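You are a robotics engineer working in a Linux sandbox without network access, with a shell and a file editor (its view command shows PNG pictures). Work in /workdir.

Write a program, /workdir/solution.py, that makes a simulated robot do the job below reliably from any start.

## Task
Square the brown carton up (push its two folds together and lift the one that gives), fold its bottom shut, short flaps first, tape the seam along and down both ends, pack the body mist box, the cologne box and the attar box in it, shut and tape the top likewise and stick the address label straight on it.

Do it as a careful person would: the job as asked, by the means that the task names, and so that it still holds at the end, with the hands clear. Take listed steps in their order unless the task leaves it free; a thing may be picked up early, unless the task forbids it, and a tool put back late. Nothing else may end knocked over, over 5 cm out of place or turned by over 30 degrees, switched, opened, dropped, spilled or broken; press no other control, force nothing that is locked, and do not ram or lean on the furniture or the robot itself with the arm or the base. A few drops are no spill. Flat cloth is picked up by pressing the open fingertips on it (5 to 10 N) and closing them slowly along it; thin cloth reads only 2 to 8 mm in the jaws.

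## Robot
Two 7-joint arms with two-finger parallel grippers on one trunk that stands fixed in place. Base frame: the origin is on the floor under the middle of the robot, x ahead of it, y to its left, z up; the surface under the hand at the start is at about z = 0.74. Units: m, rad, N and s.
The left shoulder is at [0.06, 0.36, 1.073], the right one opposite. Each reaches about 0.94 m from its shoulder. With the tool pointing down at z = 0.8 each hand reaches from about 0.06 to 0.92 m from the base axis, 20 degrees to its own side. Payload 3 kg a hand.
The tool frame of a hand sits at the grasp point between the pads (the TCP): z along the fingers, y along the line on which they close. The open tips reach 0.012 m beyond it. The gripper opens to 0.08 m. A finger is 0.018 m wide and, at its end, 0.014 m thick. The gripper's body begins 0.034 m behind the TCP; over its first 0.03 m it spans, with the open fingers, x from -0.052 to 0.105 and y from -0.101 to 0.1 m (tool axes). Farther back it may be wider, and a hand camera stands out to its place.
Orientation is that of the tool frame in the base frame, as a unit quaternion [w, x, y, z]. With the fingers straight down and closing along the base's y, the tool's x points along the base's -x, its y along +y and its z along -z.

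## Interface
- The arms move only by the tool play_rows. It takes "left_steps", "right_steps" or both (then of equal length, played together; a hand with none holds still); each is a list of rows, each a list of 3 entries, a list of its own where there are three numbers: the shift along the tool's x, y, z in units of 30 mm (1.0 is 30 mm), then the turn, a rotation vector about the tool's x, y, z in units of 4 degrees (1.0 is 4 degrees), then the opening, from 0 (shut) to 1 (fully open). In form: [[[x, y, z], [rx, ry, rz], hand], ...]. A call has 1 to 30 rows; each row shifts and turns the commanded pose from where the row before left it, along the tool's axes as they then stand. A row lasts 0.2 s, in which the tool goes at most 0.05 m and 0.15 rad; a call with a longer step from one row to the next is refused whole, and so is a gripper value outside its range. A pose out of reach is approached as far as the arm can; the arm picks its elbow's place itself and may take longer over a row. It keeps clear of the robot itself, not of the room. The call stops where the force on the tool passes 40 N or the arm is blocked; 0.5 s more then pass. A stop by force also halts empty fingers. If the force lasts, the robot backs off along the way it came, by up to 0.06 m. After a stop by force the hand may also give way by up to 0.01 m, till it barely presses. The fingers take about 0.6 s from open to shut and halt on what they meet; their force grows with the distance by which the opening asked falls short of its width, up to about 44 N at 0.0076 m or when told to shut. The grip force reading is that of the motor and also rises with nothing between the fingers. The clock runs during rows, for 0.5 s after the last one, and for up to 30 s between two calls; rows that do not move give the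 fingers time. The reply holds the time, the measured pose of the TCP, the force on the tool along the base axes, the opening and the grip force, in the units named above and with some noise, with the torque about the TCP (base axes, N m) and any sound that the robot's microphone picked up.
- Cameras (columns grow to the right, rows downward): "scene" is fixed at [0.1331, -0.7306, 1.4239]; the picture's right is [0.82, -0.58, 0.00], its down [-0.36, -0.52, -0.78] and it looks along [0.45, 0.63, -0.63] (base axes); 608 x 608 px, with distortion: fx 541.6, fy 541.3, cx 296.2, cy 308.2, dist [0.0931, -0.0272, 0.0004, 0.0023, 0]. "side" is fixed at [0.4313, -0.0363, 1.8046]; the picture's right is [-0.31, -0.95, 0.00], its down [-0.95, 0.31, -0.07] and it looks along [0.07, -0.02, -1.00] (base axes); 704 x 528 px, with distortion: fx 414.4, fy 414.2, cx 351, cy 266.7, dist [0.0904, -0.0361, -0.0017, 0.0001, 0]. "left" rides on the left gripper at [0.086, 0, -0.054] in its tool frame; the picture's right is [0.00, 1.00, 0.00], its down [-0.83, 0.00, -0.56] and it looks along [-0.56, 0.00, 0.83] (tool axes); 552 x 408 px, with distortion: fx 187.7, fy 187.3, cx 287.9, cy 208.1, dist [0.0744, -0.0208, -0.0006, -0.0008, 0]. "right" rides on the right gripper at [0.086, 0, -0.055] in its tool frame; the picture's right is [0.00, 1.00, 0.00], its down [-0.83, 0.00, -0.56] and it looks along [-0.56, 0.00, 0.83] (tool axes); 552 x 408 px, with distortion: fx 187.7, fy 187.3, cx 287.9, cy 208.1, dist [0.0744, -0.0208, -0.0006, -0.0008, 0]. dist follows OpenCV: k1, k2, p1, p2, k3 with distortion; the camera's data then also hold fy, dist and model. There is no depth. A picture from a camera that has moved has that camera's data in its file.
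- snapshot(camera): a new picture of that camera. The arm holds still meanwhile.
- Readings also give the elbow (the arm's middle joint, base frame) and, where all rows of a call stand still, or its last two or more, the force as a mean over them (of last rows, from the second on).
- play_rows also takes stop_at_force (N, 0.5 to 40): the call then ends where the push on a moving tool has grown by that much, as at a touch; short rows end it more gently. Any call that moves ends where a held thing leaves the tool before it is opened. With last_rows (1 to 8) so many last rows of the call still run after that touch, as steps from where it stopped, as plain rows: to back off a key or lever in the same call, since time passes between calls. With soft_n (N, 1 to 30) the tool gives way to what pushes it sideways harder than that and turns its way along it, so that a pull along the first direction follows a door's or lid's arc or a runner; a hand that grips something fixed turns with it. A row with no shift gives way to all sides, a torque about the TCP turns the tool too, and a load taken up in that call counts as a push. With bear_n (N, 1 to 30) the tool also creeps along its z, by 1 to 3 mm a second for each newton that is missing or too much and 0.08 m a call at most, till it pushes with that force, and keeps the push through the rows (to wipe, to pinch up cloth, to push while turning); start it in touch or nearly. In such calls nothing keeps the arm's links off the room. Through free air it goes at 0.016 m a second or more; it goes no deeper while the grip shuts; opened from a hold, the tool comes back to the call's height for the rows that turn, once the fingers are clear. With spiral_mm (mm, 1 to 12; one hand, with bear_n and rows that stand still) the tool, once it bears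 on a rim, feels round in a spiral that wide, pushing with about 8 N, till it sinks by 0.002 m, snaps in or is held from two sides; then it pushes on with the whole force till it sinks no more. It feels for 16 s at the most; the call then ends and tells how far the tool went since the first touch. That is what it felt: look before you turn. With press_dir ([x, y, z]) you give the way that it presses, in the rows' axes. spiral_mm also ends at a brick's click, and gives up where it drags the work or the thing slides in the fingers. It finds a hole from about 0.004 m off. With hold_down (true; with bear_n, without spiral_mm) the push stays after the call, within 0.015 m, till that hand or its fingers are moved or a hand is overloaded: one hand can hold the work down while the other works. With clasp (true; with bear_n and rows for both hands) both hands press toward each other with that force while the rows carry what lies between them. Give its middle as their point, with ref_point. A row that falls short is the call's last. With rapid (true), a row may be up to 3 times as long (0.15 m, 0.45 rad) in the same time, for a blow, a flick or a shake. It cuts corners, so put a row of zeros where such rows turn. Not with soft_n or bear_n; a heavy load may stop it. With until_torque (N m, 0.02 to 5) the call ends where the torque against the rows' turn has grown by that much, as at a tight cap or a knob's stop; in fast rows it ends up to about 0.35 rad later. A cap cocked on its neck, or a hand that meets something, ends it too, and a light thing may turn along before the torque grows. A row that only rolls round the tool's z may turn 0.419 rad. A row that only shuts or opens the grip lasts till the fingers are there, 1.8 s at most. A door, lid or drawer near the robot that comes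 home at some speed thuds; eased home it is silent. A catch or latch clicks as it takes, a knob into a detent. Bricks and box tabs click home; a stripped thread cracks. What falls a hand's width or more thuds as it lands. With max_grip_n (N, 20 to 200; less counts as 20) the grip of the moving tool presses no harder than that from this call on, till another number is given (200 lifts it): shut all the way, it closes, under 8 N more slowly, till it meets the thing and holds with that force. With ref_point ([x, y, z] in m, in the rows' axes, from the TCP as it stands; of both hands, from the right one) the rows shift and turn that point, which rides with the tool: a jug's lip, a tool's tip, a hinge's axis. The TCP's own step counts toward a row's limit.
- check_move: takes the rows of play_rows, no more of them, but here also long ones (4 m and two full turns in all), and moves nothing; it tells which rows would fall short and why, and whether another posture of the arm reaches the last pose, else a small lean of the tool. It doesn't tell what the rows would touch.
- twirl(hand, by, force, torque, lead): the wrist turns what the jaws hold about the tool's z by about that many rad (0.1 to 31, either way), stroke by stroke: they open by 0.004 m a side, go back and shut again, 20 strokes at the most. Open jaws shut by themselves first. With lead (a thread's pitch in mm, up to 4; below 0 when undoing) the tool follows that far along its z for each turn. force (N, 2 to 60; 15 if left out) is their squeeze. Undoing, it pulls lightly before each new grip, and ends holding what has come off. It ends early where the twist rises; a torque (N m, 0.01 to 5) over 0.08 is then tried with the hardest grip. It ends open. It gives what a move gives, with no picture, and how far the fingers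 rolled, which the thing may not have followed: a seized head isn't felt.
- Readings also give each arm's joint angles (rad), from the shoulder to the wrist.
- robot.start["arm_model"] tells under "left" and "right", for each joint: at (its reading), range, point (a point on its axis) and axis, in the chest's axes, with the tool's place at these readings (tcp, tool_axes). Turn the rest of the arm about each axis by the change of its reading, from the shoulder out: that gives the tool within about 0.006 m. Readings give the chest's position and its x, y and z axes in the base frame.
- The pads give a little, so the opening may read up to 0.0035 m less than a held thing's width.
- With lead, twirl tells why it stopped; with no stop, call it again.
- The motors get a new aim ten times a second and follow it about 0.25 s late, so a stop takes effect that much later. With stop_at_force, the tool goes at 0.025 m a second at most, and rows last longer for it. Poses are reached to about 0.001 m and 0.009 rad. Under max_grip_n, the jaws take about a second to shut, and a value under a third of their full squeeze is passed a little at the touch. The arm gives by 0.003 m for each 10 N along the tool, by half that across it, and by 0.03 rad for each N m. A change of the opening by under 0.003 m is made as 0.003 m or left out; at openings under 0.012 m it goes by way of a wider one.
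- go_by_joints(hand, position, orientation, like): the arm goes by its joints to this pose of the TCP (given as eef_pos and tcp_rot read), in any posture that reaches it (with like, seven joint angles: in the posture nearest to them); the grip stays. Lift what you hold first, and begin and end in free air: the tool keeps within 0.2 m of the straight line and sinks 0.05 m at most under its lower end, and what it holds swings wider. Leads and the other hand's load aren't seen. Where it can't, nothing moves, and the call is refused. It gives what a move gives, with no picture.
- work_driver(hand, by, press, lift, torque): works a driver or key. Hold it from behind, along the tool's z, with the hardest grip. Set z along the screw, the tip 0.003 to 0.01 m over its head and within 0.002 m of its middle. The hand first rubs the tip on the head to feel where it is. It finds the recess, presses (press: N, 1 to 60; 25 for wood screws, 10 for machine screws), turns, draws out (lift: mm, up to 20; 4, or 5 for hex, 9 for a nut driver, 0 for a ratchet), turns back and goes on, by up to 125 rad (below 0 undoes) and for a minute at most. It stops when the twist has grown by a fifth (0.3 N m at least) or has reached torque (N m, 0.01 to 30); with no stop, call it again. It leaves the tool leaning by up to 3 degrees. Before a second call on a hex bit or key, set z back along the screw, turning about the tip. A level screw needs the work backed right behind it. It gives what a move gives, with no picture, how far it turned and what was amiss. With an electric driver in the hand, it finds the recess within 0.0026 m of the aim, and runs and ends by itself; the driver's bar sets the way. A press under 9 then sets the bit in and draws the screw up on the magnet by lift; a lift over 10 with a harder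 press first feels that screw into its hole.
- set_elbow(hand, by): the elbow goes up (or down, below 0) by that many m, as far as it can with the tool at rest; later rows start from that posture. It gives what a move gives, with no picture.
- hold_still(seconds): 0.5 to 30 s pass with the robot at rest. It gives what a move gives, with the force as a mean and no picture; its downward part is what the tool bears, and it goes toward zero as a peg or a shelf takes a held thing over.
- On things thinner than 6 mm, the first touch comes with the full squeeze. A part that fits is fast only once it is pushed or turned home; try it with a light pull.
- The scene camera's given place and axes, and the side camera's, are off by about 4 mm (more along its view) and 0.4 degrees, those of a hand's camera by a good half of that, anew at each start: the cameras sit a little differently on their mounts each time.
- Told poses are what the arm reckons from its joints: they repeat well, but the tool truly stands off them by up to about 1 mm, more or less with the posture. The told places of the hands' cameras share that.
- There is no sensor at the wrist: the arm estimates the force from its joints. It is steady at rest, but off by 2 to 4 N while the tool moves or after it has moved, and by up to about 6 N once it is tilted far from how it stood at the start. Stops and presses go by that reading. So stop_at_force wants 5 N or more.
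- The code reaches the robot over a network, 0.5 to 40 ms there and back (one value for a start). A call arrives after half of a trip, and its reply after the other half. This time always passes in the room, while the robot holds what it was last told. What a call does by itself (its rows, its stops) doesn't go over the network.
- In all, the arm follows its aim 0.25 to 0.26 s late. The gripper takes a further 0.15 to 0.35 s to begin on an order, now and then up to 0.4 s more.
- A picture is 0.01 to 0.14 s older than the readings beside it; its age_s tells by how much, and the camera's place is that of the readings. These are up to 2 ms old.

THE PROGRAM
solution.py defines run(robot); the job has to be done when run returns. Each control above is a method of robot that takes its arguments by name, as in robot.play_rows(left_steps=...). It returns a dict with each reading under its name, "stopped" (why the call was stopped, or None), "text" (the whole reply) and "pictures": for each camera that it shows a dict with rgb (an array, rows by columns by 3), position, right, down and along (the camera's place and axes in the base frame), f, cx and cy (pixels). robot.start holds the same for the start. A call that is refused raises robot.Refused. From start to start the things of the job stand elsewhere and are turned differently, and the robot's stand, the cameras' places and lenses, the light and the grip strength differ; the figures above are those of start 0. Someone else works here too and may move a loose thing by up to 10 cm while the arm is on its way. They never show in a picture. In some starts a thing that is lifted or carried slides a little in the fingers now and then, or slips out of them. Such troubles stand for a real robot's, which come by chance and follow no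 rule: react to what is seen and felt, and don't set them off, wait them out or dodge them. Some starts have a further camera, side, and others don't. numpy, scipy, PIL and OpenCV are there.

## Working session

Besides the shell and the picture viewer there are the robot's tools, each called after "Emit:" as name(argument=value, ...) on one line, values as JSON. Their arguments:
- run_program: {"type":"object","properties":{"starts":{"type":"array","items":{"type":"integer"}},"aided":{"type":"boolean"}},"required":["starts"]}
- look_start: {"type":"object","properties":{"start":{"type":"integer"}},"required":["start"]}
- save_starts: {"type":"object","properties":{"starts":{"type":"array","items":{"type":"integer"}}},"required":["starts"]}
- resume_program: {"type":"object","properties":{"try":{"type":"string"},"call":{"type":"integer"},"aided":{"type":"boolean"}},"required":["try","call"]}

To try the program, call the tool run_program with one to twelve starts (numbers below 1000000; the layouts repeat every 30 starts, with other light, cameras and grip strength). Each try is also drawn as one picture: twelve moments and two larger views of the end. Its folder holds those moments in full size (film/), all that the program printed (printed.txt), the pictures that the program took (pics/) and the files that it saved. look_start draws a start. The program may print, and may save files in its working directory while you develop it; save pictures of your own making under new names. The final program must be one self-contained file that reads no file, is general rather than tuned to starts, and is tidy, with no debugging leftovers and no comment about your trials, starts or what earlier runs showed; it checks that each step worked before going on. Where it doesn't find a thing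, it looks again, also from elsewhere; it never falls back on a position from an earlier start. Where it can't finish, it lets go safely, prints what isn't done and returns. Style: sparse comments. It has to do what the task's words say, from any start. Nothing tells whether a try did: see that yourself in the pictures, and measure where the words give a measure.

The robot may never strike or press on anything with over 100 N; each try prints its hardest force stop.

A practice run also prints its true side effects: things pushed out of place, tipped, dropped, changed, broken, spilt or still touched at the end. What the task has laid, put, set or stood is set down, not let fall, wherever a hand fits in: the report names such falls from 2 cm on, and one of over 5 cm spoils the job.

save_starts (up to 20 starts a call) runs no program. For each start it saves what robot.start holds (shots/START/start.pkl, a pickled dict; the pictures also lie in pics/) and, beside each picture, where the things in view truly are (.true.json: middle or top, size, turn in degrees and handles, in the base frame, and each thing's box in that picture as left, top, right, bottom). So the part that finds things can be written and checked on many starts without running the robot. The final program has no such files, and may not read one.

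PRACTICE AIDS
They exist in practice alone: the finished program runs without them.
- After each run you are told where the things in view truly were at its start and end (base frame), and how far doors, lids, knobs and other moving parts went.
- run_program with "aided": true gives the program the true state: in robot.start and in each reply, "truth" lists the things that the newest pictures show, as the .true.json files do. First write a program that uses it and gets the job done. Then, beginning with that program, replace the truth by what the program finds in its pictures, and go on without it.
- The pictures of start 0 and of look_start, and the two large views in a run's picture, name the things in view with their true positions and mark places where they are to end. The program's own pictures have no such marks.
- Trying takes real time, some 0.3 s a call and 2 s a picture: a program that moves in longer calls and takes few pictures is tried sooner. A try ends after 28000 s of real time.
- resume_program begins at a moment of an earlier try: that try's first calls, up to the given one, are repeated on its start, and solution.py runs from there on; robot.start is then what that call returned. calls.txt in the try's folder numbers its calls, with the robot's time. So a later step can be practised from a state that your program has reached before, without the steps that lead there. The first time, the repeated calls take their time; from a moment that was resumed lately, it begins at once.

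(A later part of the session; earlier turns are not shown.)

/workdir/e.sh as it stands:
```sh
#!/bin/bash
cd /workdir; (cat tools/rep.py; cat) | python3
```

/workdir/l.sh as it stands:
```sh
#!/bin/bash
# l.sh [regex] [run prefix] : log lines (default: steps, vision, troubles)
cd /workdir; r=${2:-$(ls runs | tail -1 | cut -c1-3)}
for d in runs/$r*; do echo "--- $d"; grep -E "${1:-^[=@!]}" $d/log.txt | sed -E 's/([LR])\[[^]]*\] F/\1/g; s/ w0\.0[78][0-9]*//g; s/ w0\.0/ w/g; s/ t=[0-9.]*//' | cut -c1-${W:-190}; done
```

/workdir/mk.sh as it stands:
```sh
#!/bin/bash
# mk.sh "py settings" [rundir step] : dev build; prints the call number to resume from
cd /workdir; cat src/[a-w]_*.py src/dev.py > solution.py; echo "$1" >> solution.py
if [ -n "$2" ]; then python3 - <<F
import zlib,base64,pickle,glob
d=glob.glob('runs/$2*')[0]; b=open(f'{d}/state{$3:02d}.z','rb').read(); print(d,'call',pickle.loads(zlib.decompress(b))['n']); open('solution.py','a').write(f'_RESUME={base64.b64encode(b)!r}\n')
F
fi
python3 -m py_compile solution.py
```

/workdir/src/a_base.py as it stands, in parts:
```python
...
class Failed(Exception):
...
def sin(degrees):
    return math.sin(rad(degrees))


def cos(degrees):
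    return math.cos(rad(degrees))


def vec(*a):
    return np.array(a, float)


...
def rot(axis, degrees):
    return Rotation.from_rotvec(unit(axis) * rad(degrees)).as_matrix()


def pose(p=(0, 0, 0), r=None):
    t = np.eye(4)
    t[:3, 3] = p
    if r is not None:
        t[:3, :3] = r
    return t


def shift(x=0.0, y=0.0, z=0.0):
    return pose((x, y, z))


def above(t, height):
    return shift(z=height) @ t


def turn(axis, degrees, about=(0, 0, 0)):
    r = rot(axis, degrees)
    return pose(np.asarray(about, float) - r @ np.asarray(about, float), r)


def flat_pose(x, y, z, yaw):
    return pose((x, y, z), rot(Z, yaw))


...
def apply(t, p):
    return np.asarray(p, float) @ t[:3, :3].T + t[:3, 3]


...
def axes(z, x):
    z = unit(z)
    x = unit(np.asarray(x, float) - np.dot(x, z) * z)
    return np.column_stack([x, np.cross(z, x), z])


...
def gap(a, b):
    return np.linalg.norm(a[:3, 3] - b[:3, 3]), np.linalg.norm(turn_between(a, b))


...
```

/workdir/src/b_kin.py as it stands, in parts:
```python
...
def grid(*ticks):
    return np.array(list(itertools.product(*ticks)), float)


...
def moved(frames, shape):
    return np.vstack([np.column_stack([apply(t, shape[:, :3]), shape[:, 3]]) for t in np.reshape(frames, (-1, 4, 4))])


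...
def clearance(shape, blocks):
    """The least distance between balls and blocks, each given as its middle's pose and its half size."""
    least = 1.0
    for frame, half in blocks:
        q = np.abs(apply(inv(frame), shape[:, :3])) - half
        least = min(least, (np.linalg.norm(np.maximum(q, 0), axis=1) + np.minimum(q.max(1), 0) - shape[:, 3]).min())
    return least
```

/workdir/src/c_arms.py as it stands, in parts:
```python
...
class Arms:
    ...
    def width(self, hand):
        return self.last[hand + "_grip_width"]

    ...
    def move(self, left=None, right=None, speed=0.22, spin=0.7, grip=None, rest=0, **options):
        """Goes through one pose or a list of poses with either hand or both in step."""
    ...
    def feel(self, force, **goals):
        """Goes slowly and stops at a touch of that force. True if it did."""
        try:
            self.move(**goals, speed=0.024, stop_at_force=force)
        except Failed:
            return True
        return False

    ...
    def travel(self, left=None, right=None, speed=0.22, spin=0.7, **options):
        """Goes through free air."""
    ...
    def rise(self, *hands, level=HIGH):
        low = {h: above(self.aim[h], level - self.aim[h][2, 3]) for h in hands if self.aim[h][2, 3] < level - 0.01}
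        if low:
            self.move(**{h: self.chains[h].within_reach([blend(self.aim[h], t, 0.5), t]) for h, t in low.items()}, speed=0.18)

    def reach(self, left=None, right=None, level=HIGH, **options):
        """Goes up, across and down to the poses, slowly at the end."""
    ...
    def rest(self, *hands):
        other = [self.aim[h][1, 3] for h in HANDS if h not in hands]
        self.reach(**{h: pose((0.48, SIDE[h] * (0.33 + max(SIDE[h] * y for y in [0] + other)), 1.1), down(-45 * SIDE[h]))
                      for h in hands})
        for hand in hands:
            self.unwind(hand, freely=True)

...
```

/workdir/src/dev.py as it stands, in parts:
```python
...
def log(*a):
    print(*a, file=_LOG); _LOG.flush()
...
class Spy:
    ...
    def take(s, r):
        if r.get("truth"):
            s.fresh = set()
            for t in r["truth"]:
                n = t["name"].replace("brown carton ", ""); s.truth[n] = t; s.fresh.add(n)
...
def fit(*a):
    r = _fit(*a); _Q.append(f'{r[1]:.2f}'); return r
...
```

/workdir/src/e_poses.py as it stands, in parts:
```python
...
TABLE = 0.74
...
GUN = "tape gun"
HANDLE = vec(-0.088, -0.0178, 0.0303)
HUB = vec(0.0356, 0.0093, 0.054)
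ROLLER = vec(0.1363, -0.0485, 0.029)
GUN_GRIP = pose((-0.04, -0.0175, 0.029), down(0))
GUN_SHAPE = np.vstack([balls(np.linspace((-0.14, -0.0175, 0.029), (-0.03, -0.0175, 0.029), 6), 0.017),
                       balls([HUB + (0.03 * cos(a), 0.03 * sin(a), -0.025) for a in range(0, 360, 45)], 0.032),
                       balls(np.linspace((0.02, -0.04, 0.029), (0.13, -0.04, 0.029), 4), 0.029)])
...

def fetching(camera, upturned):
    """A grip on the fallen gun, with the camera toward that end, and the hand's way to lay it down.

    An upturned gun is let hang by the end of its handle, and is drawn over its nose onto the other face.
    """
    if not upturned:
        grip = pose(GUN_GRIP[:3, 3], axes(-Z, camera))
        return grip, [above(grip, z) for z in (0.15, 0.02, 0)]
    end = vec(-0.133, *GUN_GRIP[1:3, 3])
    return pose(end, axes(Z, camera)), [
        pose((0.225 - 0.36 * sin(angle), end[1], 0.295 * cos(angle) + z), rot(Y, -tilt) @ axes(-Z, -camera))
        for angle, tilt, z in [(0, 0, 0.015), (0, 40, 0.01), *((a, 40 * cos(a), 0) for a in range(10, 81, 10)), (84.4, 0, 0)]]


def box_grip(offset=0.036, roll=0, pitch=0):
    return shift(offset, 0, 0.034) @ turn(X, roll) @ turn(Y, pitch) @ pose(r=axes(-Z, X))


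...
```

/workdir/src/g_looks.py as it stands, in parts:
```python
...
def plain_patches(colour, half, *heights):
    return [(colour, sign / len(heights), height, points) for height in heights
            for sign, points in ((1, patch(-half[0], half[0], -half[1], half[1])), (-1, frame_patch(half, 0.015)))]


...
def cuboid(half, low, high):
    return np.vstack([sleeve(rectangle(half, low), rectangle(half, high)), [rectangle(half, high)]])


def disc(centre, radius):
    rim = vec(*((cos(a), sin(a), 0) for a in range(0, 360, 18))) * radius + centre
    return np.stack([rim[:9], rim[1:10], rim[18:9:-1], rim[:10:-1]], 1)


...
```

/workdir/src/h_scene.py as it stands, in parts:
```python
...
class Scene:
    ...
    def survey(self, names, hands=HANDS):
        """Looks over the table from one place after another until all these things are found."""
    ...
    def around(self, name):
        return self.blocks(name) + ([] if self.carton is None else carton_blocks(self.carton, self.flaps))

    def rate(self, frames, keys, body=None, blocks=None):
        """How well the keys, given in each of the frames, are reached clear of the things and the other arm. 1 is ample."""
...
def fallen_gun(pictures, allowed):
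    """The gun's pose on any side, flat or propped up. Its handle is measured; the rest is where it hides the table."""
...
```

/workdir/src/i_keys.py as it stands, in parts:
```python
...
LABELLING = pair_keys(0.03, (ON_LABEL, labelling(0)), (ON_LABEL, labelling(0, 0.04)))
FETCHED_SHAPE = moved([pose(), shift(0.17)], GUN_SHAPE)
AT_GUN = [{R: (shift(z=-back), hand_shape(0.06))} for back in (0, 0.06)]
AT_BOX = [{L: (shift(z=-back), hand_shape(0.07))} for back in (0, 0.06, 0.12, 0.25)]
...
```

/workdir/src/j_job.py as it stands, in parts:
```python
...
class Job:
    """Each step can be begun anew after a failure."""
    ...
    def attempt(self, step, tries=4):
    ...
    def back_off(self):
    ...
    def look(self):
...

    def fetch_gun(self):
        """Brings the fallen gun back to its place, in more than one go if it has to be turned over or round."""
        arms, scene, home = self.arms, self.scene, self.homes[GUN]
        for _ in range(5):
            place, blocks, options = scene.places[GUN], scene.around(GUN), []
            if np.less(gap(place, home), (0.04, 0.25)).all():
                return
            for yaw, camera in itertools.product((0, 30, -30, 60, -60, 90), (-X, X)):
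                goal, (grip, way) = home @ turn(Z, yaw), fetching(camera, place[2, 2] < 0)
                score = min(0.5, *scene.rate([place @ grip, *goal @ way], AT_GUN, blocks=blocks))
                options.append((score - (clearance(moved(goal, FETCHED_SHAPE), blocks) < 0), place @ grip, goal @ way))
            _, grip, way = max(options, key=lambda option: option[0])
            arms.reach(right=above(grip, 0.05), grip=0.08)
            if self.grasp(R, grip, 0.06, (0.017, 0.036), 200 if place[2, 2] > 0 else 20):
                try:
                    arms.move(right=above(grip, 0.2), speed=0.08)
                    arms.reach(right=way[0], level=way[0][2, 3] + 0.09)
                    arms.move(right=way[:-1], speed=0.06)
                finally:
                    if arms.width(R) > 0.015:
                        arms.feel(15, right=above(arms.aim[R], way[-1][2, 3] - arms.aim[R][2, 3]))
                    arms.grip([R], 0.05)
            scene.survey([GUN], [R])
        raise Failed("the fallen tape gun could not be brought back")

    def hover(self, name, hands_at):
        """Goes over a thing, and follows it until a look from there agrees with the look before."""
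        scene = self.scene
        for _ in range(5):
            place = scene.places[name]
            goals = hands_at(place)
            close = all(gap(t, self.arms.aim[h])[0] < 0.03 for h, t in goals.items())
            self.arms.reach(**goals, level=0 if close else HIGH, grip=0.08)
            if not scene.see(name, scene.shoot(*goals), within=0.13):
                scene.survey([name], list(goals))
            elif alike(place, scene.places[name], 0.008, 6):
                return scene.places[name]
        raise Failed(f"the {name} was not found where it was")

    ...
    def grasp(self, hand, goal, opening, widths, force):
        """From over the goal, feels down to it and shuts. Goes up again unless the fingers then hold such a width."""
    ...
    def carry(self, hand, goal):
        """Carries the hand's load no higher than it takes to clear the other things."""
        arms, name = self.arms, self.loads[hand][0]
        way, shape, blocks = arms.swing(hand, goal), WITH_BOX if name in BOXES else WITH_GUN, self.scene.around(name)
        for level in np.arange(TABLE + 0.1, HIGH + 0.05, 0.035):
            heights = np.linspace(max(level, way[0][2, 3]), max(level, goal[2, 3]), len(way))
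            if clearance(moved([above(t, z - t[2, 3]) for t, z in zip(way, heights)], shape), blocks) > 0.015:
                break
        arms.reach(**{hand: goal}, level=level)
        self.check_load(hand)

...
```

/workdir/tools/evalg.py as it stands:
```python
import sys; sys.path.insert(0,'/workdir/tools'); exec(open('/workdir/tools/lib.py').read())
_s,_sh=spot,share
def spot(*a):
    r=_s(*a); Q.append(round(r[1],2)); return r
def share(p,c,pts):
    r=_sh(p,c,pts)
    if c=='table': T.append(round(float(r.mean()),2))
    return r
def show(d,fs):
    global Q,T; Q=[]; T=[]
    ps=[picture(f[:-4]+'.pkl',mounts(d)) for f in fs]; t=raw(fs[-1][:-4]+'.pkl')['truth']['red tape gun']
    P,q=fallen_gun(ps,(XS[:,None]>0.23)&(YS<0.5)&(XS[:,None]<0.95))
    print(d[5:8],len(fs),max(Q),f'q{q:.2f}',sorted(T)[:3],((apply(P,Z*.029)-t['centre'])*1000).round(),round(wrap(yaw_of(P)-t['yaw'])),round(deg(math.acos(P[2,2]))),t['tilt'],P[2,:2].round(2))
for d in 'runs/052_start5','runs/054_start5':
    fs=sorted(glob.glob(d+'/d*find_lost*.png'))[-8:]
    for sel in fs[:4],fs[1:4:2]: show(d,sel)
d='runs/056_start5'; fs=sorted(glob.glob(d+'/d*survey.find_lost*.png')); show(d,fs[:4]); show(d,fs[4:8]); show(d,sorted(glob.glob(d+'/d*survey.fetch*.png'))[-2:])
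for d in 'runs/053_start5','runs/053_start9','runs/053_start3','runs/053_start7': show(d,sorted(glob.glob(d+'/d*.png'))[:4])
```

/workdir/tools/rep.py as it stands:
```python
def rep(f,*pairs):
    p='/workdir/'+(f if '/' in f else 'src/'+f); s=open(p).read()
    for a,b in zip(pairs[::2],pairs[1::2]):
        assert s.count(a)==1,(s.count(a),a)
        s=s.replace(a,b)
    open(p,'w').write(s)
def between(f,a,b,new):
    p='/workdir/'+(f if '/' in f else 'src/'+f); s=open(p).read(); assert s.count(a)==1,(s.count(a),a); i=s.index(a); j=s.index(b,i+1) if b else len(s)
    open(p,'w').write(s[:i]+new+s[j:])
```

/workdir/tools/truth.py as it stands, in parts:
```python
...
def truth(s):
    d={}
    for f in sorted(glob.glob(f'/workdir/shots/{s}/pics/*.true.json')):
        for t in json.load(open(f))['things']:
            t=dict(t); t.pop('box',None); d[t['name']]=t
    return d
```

```bash
cd /workdir && ./e.sh <<'E'
between('h_scene.py','def fallen_gun','def near_to','''def fallen_gun(pictures, allowed):
    """The gun's pose on any side, flat or propped up. Its handle is measured; the rest is where it hides the table."""
    bar, finds = vec(0.0646, 0.012, 0), []
    body = np.vstack([disc(HUB - Z * z, 0.053) for z in (0, 0.046)] + [disc(ROLLER + Z * z, 0.01) for z in (-0.022, 0.022)])

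    def middle(x, y, yaw, z, pitch):
        return flat_pose(x, y, TABLE + z, yaw) @ turn(Y, pitch)

    def handle(half, *values):
        return apply(middle(*values), cuboid(vec(half, 0.011, 0), -0.012, 0.012))

    for height in 0.022, 0.045, 0.075:
        guess, score = spot(pictures, plain_patches("red", bar, height), range(-90, 90, 6), allowed)
        for pitch in 0, 22, -22:
            (half, *values), quality = fit([(p, "red", handle) for p in pictures], (0.06, *guess, height, pitch),
                                           (0.01, 0.01, 0.01, 10, 0.01, 5))
            for yaw, roll in grid((0, 180), range(0, 360, 90)):
                place = middle(*values) @ turn(Z, yaw) @ turn(X, roll) @ pose(X * (bar[0] - half) - HANDLE)
                finds.append((place, (score > 0.3) * (0.5 + quality / 2 - share(pictures, "table", apply(place, body)).mean())))
    return max(finds, key=lambda find: find[1])


''')
E
python3 tools/evalg.py
```

```text
052 4 0.58 q0.68 [0.0, 0.01, 0.05] [-3. -4. 14.] 0 12 24 [-0.22 -0.  ]
052 2 0.67 q0.81 [0.05, 0.09, 0.12] [ -3.   6. -12.] -3 24 24 [-0.41 -0.  ]
054 4 0.71 q0.90 [0.01, 0.01, 0.01] [ 0. -0. -3.] 0 178 176 [0.03 0.  ]
054 2 0.71 q0.93 [0.0, 0.0, 0.0] [-0. -0. -4.] 0 178 176 [0.03 0.  ]
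056 4 0.75 q0.95 [0.01, 0.01, 0.01] [0. 1. 2.] 0 1 0 [0.01 0.  ]
056 4 0.64 q0.71 [0.19, 0.19, 0.19] [4. 2. 2.] 0 90 90 [0.1  0.99]
056 2 0.7 q0.46 [0.29, 0.3, 0.3] [ 22.  34. -22.] 7 26 90 [-0.44  0.  ]
053 4 0.61 q0.90 [0.03, 0.03, 0.03] [ 1. -1.  2.] -1 1 0 [0.01 0.  ]
053 4 0.69 q0.96 [0.03, 0.03, 0.04] [-2.  1. -2.] 1 1 0 [0.01 0.  ]
053 4 0.73 q0.93 [0.03, 0.03, 0.03] [-1. -1.  1.] 0 0 0 [0.01 0.  ]
053 4 0.7 q0.92 [0.04, 0.04, 0.04] [ 0.  0. -5.] 1 1 0 [-0.02  0.  ]
```

```bash
cd /workdir && ./e.sh <<'E'
between('e_poses.py','def fetching','def box_grip','''def fetching(place, goal, camera):
    """The hand's way with the fallen gun, from a grip with the camera toward that end until it lies right side up.

    A gun on its edge is tipped over where it is. An upturned one hangs by its handle's end and is drawn over its nose.
    """
    up = max((Z, Y, -Y, -Z), key=lambda side: place[2, :3] @ side)
    grip = pose(HANDLE + X * (0.048 if up[2] > 0 else -0.045) + Y * 0.007 * up[1], axes(-up, camera))
    if up[2] > 0:
        way = [above(goal @ grip, z) for z in (0.24, 0.02, 0)]
    elif up[1]:
        way = [above(place @ turn(X, -roll * up[1], HANDLE) @ grip, z) for roll, z in ((0, 0.04), (42, 0.05), (42, 0.04))]
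    else:
        arc = [(0, 0, 0.09), (0, 40, 0.01), *((angle, 40 * cos(angle), 0) for angle in range(10, 81, 10)), (84.4, 0, 0)]
        way = [goal @ pose((0.225 - 0.36 * sin(angle), HANDLE[1], 0.295 * cos(angle) + z), rot(Y, -tilt) @ axes(-Z, -camera))
               for angle, tilt, z in arc]
    return [place @ grip, *way]


''')
between('j_job.py','    def fetch_gun','    def hover','''    def fetch_gun(self):
        """Brings the fallen gun back to its place, in more than one go if it has to be turned over or round."""
        arms, scene, home = self.arms, self.scene, self.homes[GUN]
        for _ in range(5):
            place, blocks = scene.places[GUN], scene.around(GUN)
            if np.less(gap(place, home), (0.04, 0.25)).all():
                return
            goals = [home @ turn(Z, yaw) for yaw in (0, 30, -30, 60, -60, 90)]
            goals.sort(key=lambda goal: clearance(moved([goal, goal @ shift(0.17 * (place[2, 2] < 0))], GUN_SHAPE), blocks) < 0)
            grip, *way = max((fetching(place, goal, camera) for goal in goals for camera in (-X, X)),
                             key=lambda way: min(0.5, *scene.rate(way, AT_GUN, blocks=blocks)))
            arms.reach(right=above(grip, 0.05), grip=0.08)
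            if self.grasp(R, grip, 0.07, (0.017, 0.036), 200 if place[2, 2] > -0.5 else 20):
                try:
                    arms.move(right=at_height(grip, way[0][2, 3]), speed=0.08)
                    arms.travel(right=way[0])
                    arms.move(right=way[:-1], speed=0.06)
                finally:
                    if arms.width(R) > 0.015:
                        arms.feel(15, right=at_height(arms.aim[R], way[-1][2, 3]))
                    arms.grip([R], 0.08)
            scene.survey([GUN], [R])
        raise Failed("the fallen tape gun could not be brought back")

''')
rep('i_keys.py',"FETCHED_SHAPE = moved([pose(), shift(0.17)], GUN_SHAPE)\n","")
rep('a_base.py','def turn(axis','''def at_height(t, z):
    return above(t, z - t[2, 3])


def turn(axis''')
rep('c_arms.py',"above(self.aim[h], level - self.aim[h][2, 3])","at_height(self.aim[h], level)")
rep('j_job.py',"[above(t, z - t[2, 3]) for t, z in zip(way, heights)]","list(map(at_height, way, heights))")
rep('h_scene.py',"            if k:\n","            if k > (2 if GUN in missing and GUN in self.places else 0):\n")
E
grep -E '^.?#' runs/056_start5/log.txt | tail -1 | cut -c1-80; tail -1 runs/056_start5/calls.txt;  ./mk.sh "_FAILS=1; _UPTO=11; _HOOK='job.lost=[GUN]; job.homes[GUN]=job.scene.places[GUN]; job.scene.carton=job.stands[\"top\"]; job.scene.flaps[:]=87,87,53,53'" 053_start5 10
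```

```text
#521 survey.fetch_gun t=1121.3 R[0.6194,-0.5454,1.1189] F[1,1,3] w0.0799 
580 1126.0 s snapshot
runs/053_start5 call 421
```

Emit:
resume_program(try="runs/056_start5", call=579, aided=true)

```text
start 5: the program ran to its end; ended at 1322 s after 111 calls; force stops 2, the hardest at 106 N; side effects: body mist box was let fall 2 cm into its place; attar box was let fall 2 cm into its place; picture: runs/057_start5/film.png
truly, at the start (base frame, m): brown carton middle [0.41, -0.047, 0.742], turned -93.0 degrees; body mist box middle [0.335, 0.321, 0.758], turned 100.0 degrees; brown carton inside top [0.366, -0.045, 0.813], turned -93.0 degrees; cologne box middle [0.381, 0.169, 0.758], turned 66.0 degrees; attar box middle [0.605, 0.269, 0.758], turned -42.0 degrees; address label middle [0.557, 0.061, 0.815], turned -76.0 degrees; brown carton back top flap middle [0.49, -0.191, 0.751], turned to 0.0 degrees (shut 90.0, open 0.0); carton leaflet middle [0.802, -0.116, 0.873], turned -89.0 degrees; brown carton front top flap middle [0.496, -0.051, 0.742], turned to 0.0 degrees (shut 90.0, open 0.0); brown carton right top flap middle [0.484, -0.22, 0.744], turned to -0.0 degrees (shut 90.0, open 0.0); brown carton left top flap middle [0.494, -0.021, 0.748], turned to 0.0 degrees (shut 90.0, open 0.0); label feeder middle [0.599, 0.072, 0.777], turned -76.0 degrees; brown carton back wall middle [0.404, -0.186, 0.751], turned to 178.0 degrees (shut 90.0, open 0.0); brown carton right wall middle [0.402, -0.217, 0.744], turned to 2.0 degrees (shut 90.0, open 0.0); brown carton left wall middle [0.412, -0.017, 0.748], turned to 2.0 degrees (shut 90.0, open 0.0); brown carton back bottom flap middle [0.317, -0.182, 0.751], turned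 to 0.0 degrees (shut 90.0, open 0.0)
truly, at the end (base frame, m): brown carton middle [0.434, 0.154, 0.792], turned -176.0 degrees; cologne box middle [0.485, 0.238, 0.765], turned 13.0 degrees; attar box middle [0.426, 0.232, 0.761], turned 4.0 degrees; address label middle [0.557, 0.061, 0.815], turned -76.0 degrees; brown carton back top flap middle [0.425, 0.261, 0.843], turned to 90.3 degrees (shut 90.0, open 0.0); brown carton left top flap middle [0.494, 0.23, 0.839], turned to 90.0 degrees (shut 90.0, open 0.0); brown carton front top flap middle [0.431, 0.189, 0.843], turned to 90.3 degrees (shut 90.0, open 0.0); brown carton right top flap middle [0.362, 0.22, 0.839], turned to 90.0 degrees (shut 90.0, open 0.0); brown carton back wall middle [0.423, 0.297, 0.792], turned to 90.1 degrees (shut 90.0, open 0.0); brown carton left wall middle [0.53, 0.233, 0.792], turned to 89.9 degrees (shut 90.0, open 0.0); red tape gun middle [0.51, -0.434, 0.769], turned 4.0 degrees; brown carton right wall middle [0.327, 0.217, 0.792], turned to 89.9 degrees (shut 90.0, open 0.0); label feeder middle [0.599, 0.072, 0.777], turned -76.0 degrees
truly, parts that move: brown carton back top flap turns from 90 (shut) to 0 (open) degrees: 0 at the start, 0 to 90.4 on the way, 90.3 at the end; brown carton front top flap turns from 90 (shut) to 0 (open) degrees: 0 at the start, 0 to 90.4 on the way, 90.3 at the end; brown carton right top flap turns from 90 (shut) to 0 (open) degrees: -0 at the start, -0 to 90.7 on the way, 90 at the end; brown carton left top flap turns from 90 (shut) to 0 (open) degrees: 0 at the start, 0 to 90.7 on the way, 90 at the end; brown carton back wall turns from 90 (shut) to 0 (open) degrees: 178 at the start, 90.1 to 178 on the way, 90.1 at the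 end; brown carton right wall turns from 90 (shut) to 0 (open) degrees: 2 at the start, 2 to 89.9 on the way, 89.9 at the end; brown carton left wall turns from 90 (shut) to 0 (open) degrees: 2 at the start, 2 to 89.9 on the way, 89.9 at the end; brown carton back bottom flap turns from 90 (shut) to 0 (open) degrees: 0 at the start, 0 to 0 on the way, 0 at the end
```

```bash
cd /workdir && W=250 ./l.sh '^!|== done|@is_taped|@see tape|fetch_gun.*gun=|@still' | sed -E 's/stopped in.*\|/STOP |/; s/ s0[.0-9s ]* \(/ (/' | head -50
```

```text
--- runs/057_start5
@see tape gun (0.511,-0.436,23) err 1,1,1.0
#444 fetch_gun.find_lost R[2,-1,-3] w218 | gun=[509,-436,1006]y23t0
#445 fetch_gun.find_lost R[3,-1,-3] w218 | gun=[506,-434,1007]y4t1
#446 fetch_gun.find_lost R[2,-1,-1] w218 | gun=[506,-434,786]y4t0
#447 fetch_gun.find_lost R[2,0,3] w218 | gun=[507,-434,769]y4t0
@see tape gun (0.506,-0.434,4) err 0,-0,0.0
@see tape gun (0.507,-0.434,4) err 1,-0,0.1
@still_there 18 tape gun right 0.96 True
@is_taped 20 True
== done real 605
```

```bash
cd /workdir && cat > tmp/hook.py <<'E'
def _droptest(job):
    arms = job.arms; job.look(); arms.rest(*HANDS)
    for roll, pitch, yaw, z in (125, 0, 0, 0.2), (88, 0, 30, 0.125), (-92, -15, -150, 0.135), (125, 0, -60, 0.2):
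        try:
            job.take(R, GUN, lambda: GUN_GRIP, 0.06, (0.017, 0.027), 200); home = job.homes[GUN]
            T = flat_pose(home[0, 3] - 0.03, home[1, 3] + 0.08 * (roll > 0), TABLE + z, yaw) @ turn(Y, pitch) @ turn(X, roll) @ GUN_GRIP
            arms.reach(right=T); arms.grip([R], 0.08); log('@DROPPED', roll, job.arms.robot.truth['red tape gun'])
        except Failed as e: log('!PREP', str(e)[:60]); arms.grip([R], 0.08)
        job.loads.clear(); job.lost = [GUN]; job.back_off()
        try: job.attempt(job.find_lost)
        except Failed as e: log('!GAVEUP', e); return
Job.steps = lambda self: [('drop', lambda: _droptest(self))]
E
./mk.sh "_FAILS=3
$(cat tmp/hook.py)"
```

```text
(no output)
```

Emit:
run_program(starts=[27], aided=true)

```text
start 27: the program ran to its end; ended at 220 s after 140 calls; force stops 0; side effects: none; picture: runs/058_start27/film.png
truly, at the start (base frame, m): brown carton middle [0.42, -0.178, 0.742], turned -66.0 degrees; body mist box middle [0.481, 0.156, 0.758], turned -20.0 degrees; brown carton inside top [0.379, -0.196, 0.813], turned -66.0 degrees; cologne box middle [0.364, 0.192, 0.758], turned -170.0 degrees; attar box middle [0.486, 0.021, 0.758], turned 97.0 degrees; address label middle [0.634, 0.032, 0.815], turned -118.0 degrees; brown carton back top flap middle [0.556, -0.269, 0.751], turned to 0.0 degrees (shut 90.0, open 0.0); label feeder middle [0.672, 0.012, 0.777], turned -118.0 degrees; brown carton right top flap middle [0.565, -0.298, 0.744], turned to -0.0 degrees (shut 90.0, open 0.0); brown carton back wall middle [0.478, -0.305, 0.751], turned to 178.0 degrees (shut 90.0, open 0.0); brown carton right wall middle [0.49, -0.333, 0.744], turned to 2.0 degrees (shut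 90.0, open 0.0); brown carton front top flap middle [0.498, -0.142, 0.742], turned to 0.0 degrees (shut 90.0, open 0.0); brown carton left top flap middle [0.482, -0.116, 0.748], turned to 0.0 degrees (shut 90.0, open 0.0); carton leaflet middle [0.869, -0.384, 0.873], turned -86.0 degrees; brown carton left wall middle [0.407, -0.15, 0.748], turned to 2.0 degrees (shut 90.0, open 0.0); brown carton back bottom flap middle [0.399, -0.341, 0.751], turned to 0.0 degrees (shut 90.0, open 0.0)
truly, at the end (base frame, m): brown carton middle [0.391, -0.175, 0.742], turned -58.0 degrees; body mist box middle [0.481, 0.156, 0.758], turned -20.0 degrees; brown carton inside top [0.353, -0.199, 0.813], turned -58.0 degrees; cologne box middle [0.364, 0.192, 0.758], turned -170.0 degrees; attar box middle [0.486, 0.021, 0.758], turned 97.0 degrees; address label middle [0.634, 0.032, 0.815], turned -118.0 degrees; brown carton left top flap middle [0.445, -0.106, 0.748], turned to 0.3 degrees (shut 90.0, open 0.0); label feeder middle [0.672, 0.012, 0.777], turned -118.0 degrees; brown carton front top flap middle [0.464, -0.13, 0.742], turned to 0.0 degrees (shut 90.0, open 0.0); brown carton left wall middle [0.375, -0.15, 0.748], turned to 2.0 degrees (shut 90.0, open 0.0)
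truly, parts that move: brown carton back top flap turns from 90 (shut) to 0 (open) degrees: 0 at the start, -1 to 0 on the way, -1 at the end; brown carton right top flap turns from 90 (shut) to 0 (open) degrees: -0 at the start, -0 to 1.1 on the way, 1.1 at the end; brown carton back wall turns from 90 (shut) to 0 (open) degrees: 178 at the start, 178 to 178 on the way, 178 at the end; brown carton right wall turns from 90 (shut) to 0 (open) degrees: 2 at the start, 2 to 2 on the way, 2 at the end; brown carton front top flap turns from 90 (shut) to 0 (open) degrees: 0 at the start, 0 to 0 on the way, 0 at the end; brown carton left top flap turns from 90 (shut) to 0 (open) degrees: 0 at the start, 0 to 0.3 on the way, 0.3 at the end; brown carton left wall turns from 90 (shut) to 0 (open) degrees: 2 at the start, 2 to 2 on the way, 2 at the end; brown carton back bottom flap turns from 90 (shut) to 0 (open) degrees: 0 at the start, 0 to 0.5 on the way, 0.5 at the end
Stopped at 0 drop Failed('not found: tape gun')
```

```bash
cd /workdir && W=250 ./l.sh '^!|== done|@DROP|@see tape|fetch_gun.*gun=' | sed -E 's/stopped in.*\|/STOP |/; s/ s0[.0-9s ]* \(/ (/; s/fetch_gun.find_lost//; s/\{.name.*//' | head -70
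```

```text
--- runs/058_start27
@see tape gun (0.570,-0.543,-4) err -2,-2,-1.1
@see tape gun (0.572,-0.541,-4) err 0,-0,-0.6
!#19  R[1,-2,-6] w22 the right wrist leant on something, up to 19 N STOP | gun=[543,-485,938]y0t125
!PREP stopped in row 7 (right hand): the arm was blocked; the comm
!#20  R[2,-2,-1] the right wrist leant on something, up to 11 N | carton=[391,-175,742]y-58t0 gun=[543,-422,769]y-9t0
!#21 back_off L[0,-2,0] R[2,-2,-1] the right wrist leant on something, up to 20 N stopped in row 2 (right hand): the arm was blocked (hand on something outside); the commanded pose is now the measured one 
@see tape gun (0.542,-0.421,-9) err -1,1,0.3
#44  R[-3,0,-5] w22 | gun=[543,-421,1006]y-8t0
#45  R[-1,-1,-4] w22 | gun=[574,-540,1006]y-4t1
#46  R[0,0,-2] w22 | gun=[574,-541,786]y-4t1
#47  R[-1,1,1] w22 | gun=[575,-541,769]y-4t0
@see tape gun (0.571,-0.541,-3) err -3,-0,-0.4
@see tape gun (0.575,-0.541,-4) err 1,-0,-0.7
@DROPPED 88 
@see tape gun s0.14 0.80 0.79 0.80 s0.12 0.61 0.76 0.44 s0.19 0.11 0.07 0.14 NOT SEEN
!FAILED not found: tape gun find_lost survey
@see tape gun s0.14 0.38 0.27 0.68 s0.13 0.59 0.31 0.70 s0.19 0.23 0.07 0.16 NOT SEEN
!FAILED not found: tape gun find_lost survey
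@see tape gun s0.14 0.81 0.80 0.82 s0.12 0.71 0.44 0.77 s0.19 0.10 0.04 0.19 NOT SEEN
!FAILED not found: tape gun find_lost survey
@see tape gun s0.14 0.78 0.78 0.80 s0.12 0.06 0.11 0.15 s0.19 0.13 0.04 0.22 NOT SEEN
!FAILED not found: tape gun find_lost survey
!STOP 0 KeyError(Failed('not found: tape gun'))
```

```bash
cd /workdir && cat mk.sh && wc -l src/*.py && cat tmp/hook.py && ls runs | tail -8 && ls runs/058_start27 | head -80
```

```text
#!/bin/bash
# mk.sh "py settings" [rundir step] : dev build; prints the call number to resume from
cd /workdir; cat src/[a-w]_*.py src/dev.py > solution.py; echo "$1" >> solution.py
if [ -n "$2" ]; then python3 - <<F
import zlib,base64,pickle,glob
d=glob.glob('runs/$2*')[0]; b=open(f'{d}/state{$3:02d}.z','rb').read(); print(d,'call',pickle.loads(zlib.decompress(b))['n']); open('solution.py','a').write(f'_RESUME={base64.b64encode(b)!r}\n')
F
fi
python3 -m py_compile solution.py
  126 src/a_base.py
  104 src/b_kin.py
  183 src/c_arms.py
  115 src/dev.py
  173 src/e_poses.py
  187 src/f_cam.py
   78 src/g_looks.py
  247 src/h_scene.py
   51 src/i_keys.py
  633 src/j_job.py
 1897 total
def _droptest(job):
    arms = job.arms; job.look(); arms.rest(*HANDS)
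    for roll, pitch, yaw, z in (125, 0, 0, 0.2), (88, 0, 30, 0.125), (-92, -15, -150, 0.135), (125, 0, -60, 0.2):
        try:
            job.take(R, GUN, lambda: GUN_GRIP, 0.06, (0.017, 0.027), 200); home = job.homes[GUN]
            T = flat_pose(home[0, 3] - 0.03, home[1, 3] + 0.08 * (roll > 0), TABLE + z, yaw) @ turn(Y, pitch) @ turn(X, roll) @ GUN_GRIP
            arms.reach(right=T); arms.grip([R], 0.08); log('@DROPPED', roll, job.arms.robot.truth['red tape gun'])
        except Failed as e: log('!PREP', str(e)[:60]); arms.grip([R], 0.08)
        job.loads.clear(); job.lost = [GUN]; job.back_off()
        try: job.attempt(job.find_lost)
        except Failed as e: log('!GAVEUP', e); return
Job.steps = lambda self: [('drop', lambda: _droptest(self))]
053_start5
053_start7
053_start9
054_start5
055_start5
056_start5
057_start5
058_start27
calls.txt
d001_survey.look_left.pkl
d001_survey.look_left.png
d002_survey.look_right.pkl
d002_survey.look_right.png
d003_survey.look_left.pkl
d003_survey.look_left.png
d004_survey.look_right.pkl
d004_survey.look_right.png
d005_hover.take_right.pkl
d005_hover.take_right.png
d006_still_there.g_right.pkl
d006_still_there.g_right.png
d007_survey.find_lost_left.pkl
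d007_survey.find_lost_left.png
d008_survey.find_lost_right.pkl
d008_survey.find_lost_right.png
d009_survey.find_lost_left.pkl
d009_survey.find_lost_left.png
d010_survey.find_lost_right.pkl
d010_survey.find_lost_right.png
d011_survey.find_lost_left.pkl
d011_survey.find_lost_left.png
d012_survey.find_lost_right.pkl
d012_survey.find_lost_right.png
d013_survey.find_lost_left.pkl
d013_survey.find_lost_left.png
d014_survey.find_lost_right.pkl
d014_survey.find_lost_right.png
d015_survey.fetch_gun_right.pkl
d015_survey.fetch_gun_right.png
d016_survey.fetch_gun_right.pkl
d016_survey.fetch_gun_right.png
d017_survey.fetch_gun_right.pkl
d017_survey.fetch_gun_right.png
d018_survey.fetch_gun_right.pkl
d018_survey.fetch_gun_right.png
d019_hover.take_right.pkl
d019_hover.take_right.png
d020_still_there.g_right.pkl
d020_still_there.g_right.png
d021_survey.find_lost_left.pkl
d021_survey.find_lost_left.png
d022_survey.find_lost_right.pkl
d022_survey.find_lost_right.png
d023_survey.find_lost_left.pkl
d023_survey.find_lost_left.png
d024_survey.find_lost_right.pkl
d024_survey.find_lost_right.png
d025_survey.find_lost_left.pkl
d025_survey.find_lost_left.png
d026_survey.find_lost_right.pkl
d026_survey.find_lost_right.png
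d027_survey.find_lost_left.pkl
d027_survey.find_lost_left.png
d028_survey.find_lost_right.pkl
d028_survey.find_lost_right.png
d029_fail_scene.pkl
d029_fail_scene.png
d030_survey.find_lost_left.pkl
d030_survey.find_lost_left.png
d031_survey.find_lost_right.pkl
d031_survey.find_lost_right.png
d032_survey.find_lost_left.pkl
d032_survey.find_lost_left.png
d033_survey.find_lost_right.pkl
d033_survey.find_lost_right.png
d034_survey.find_lost_left.pkl
d034_survey.find_lost_left.png
d035_survey.find_lost_right.pkl
d035_survey.find_lost_right.png
d036_survey.find_lost_left.pkl
d036_survey.find_lost_left.png
d037_survey.find_lost_right.pkl
d037_survey.find_lost_right.png
d038_fail_scene.pkl
d038_fail_scene.png
d039_survey.find_lost_left.pkl
d039_survey.find_lost_left.png
d040_survey.find_lost_right.pkl
```

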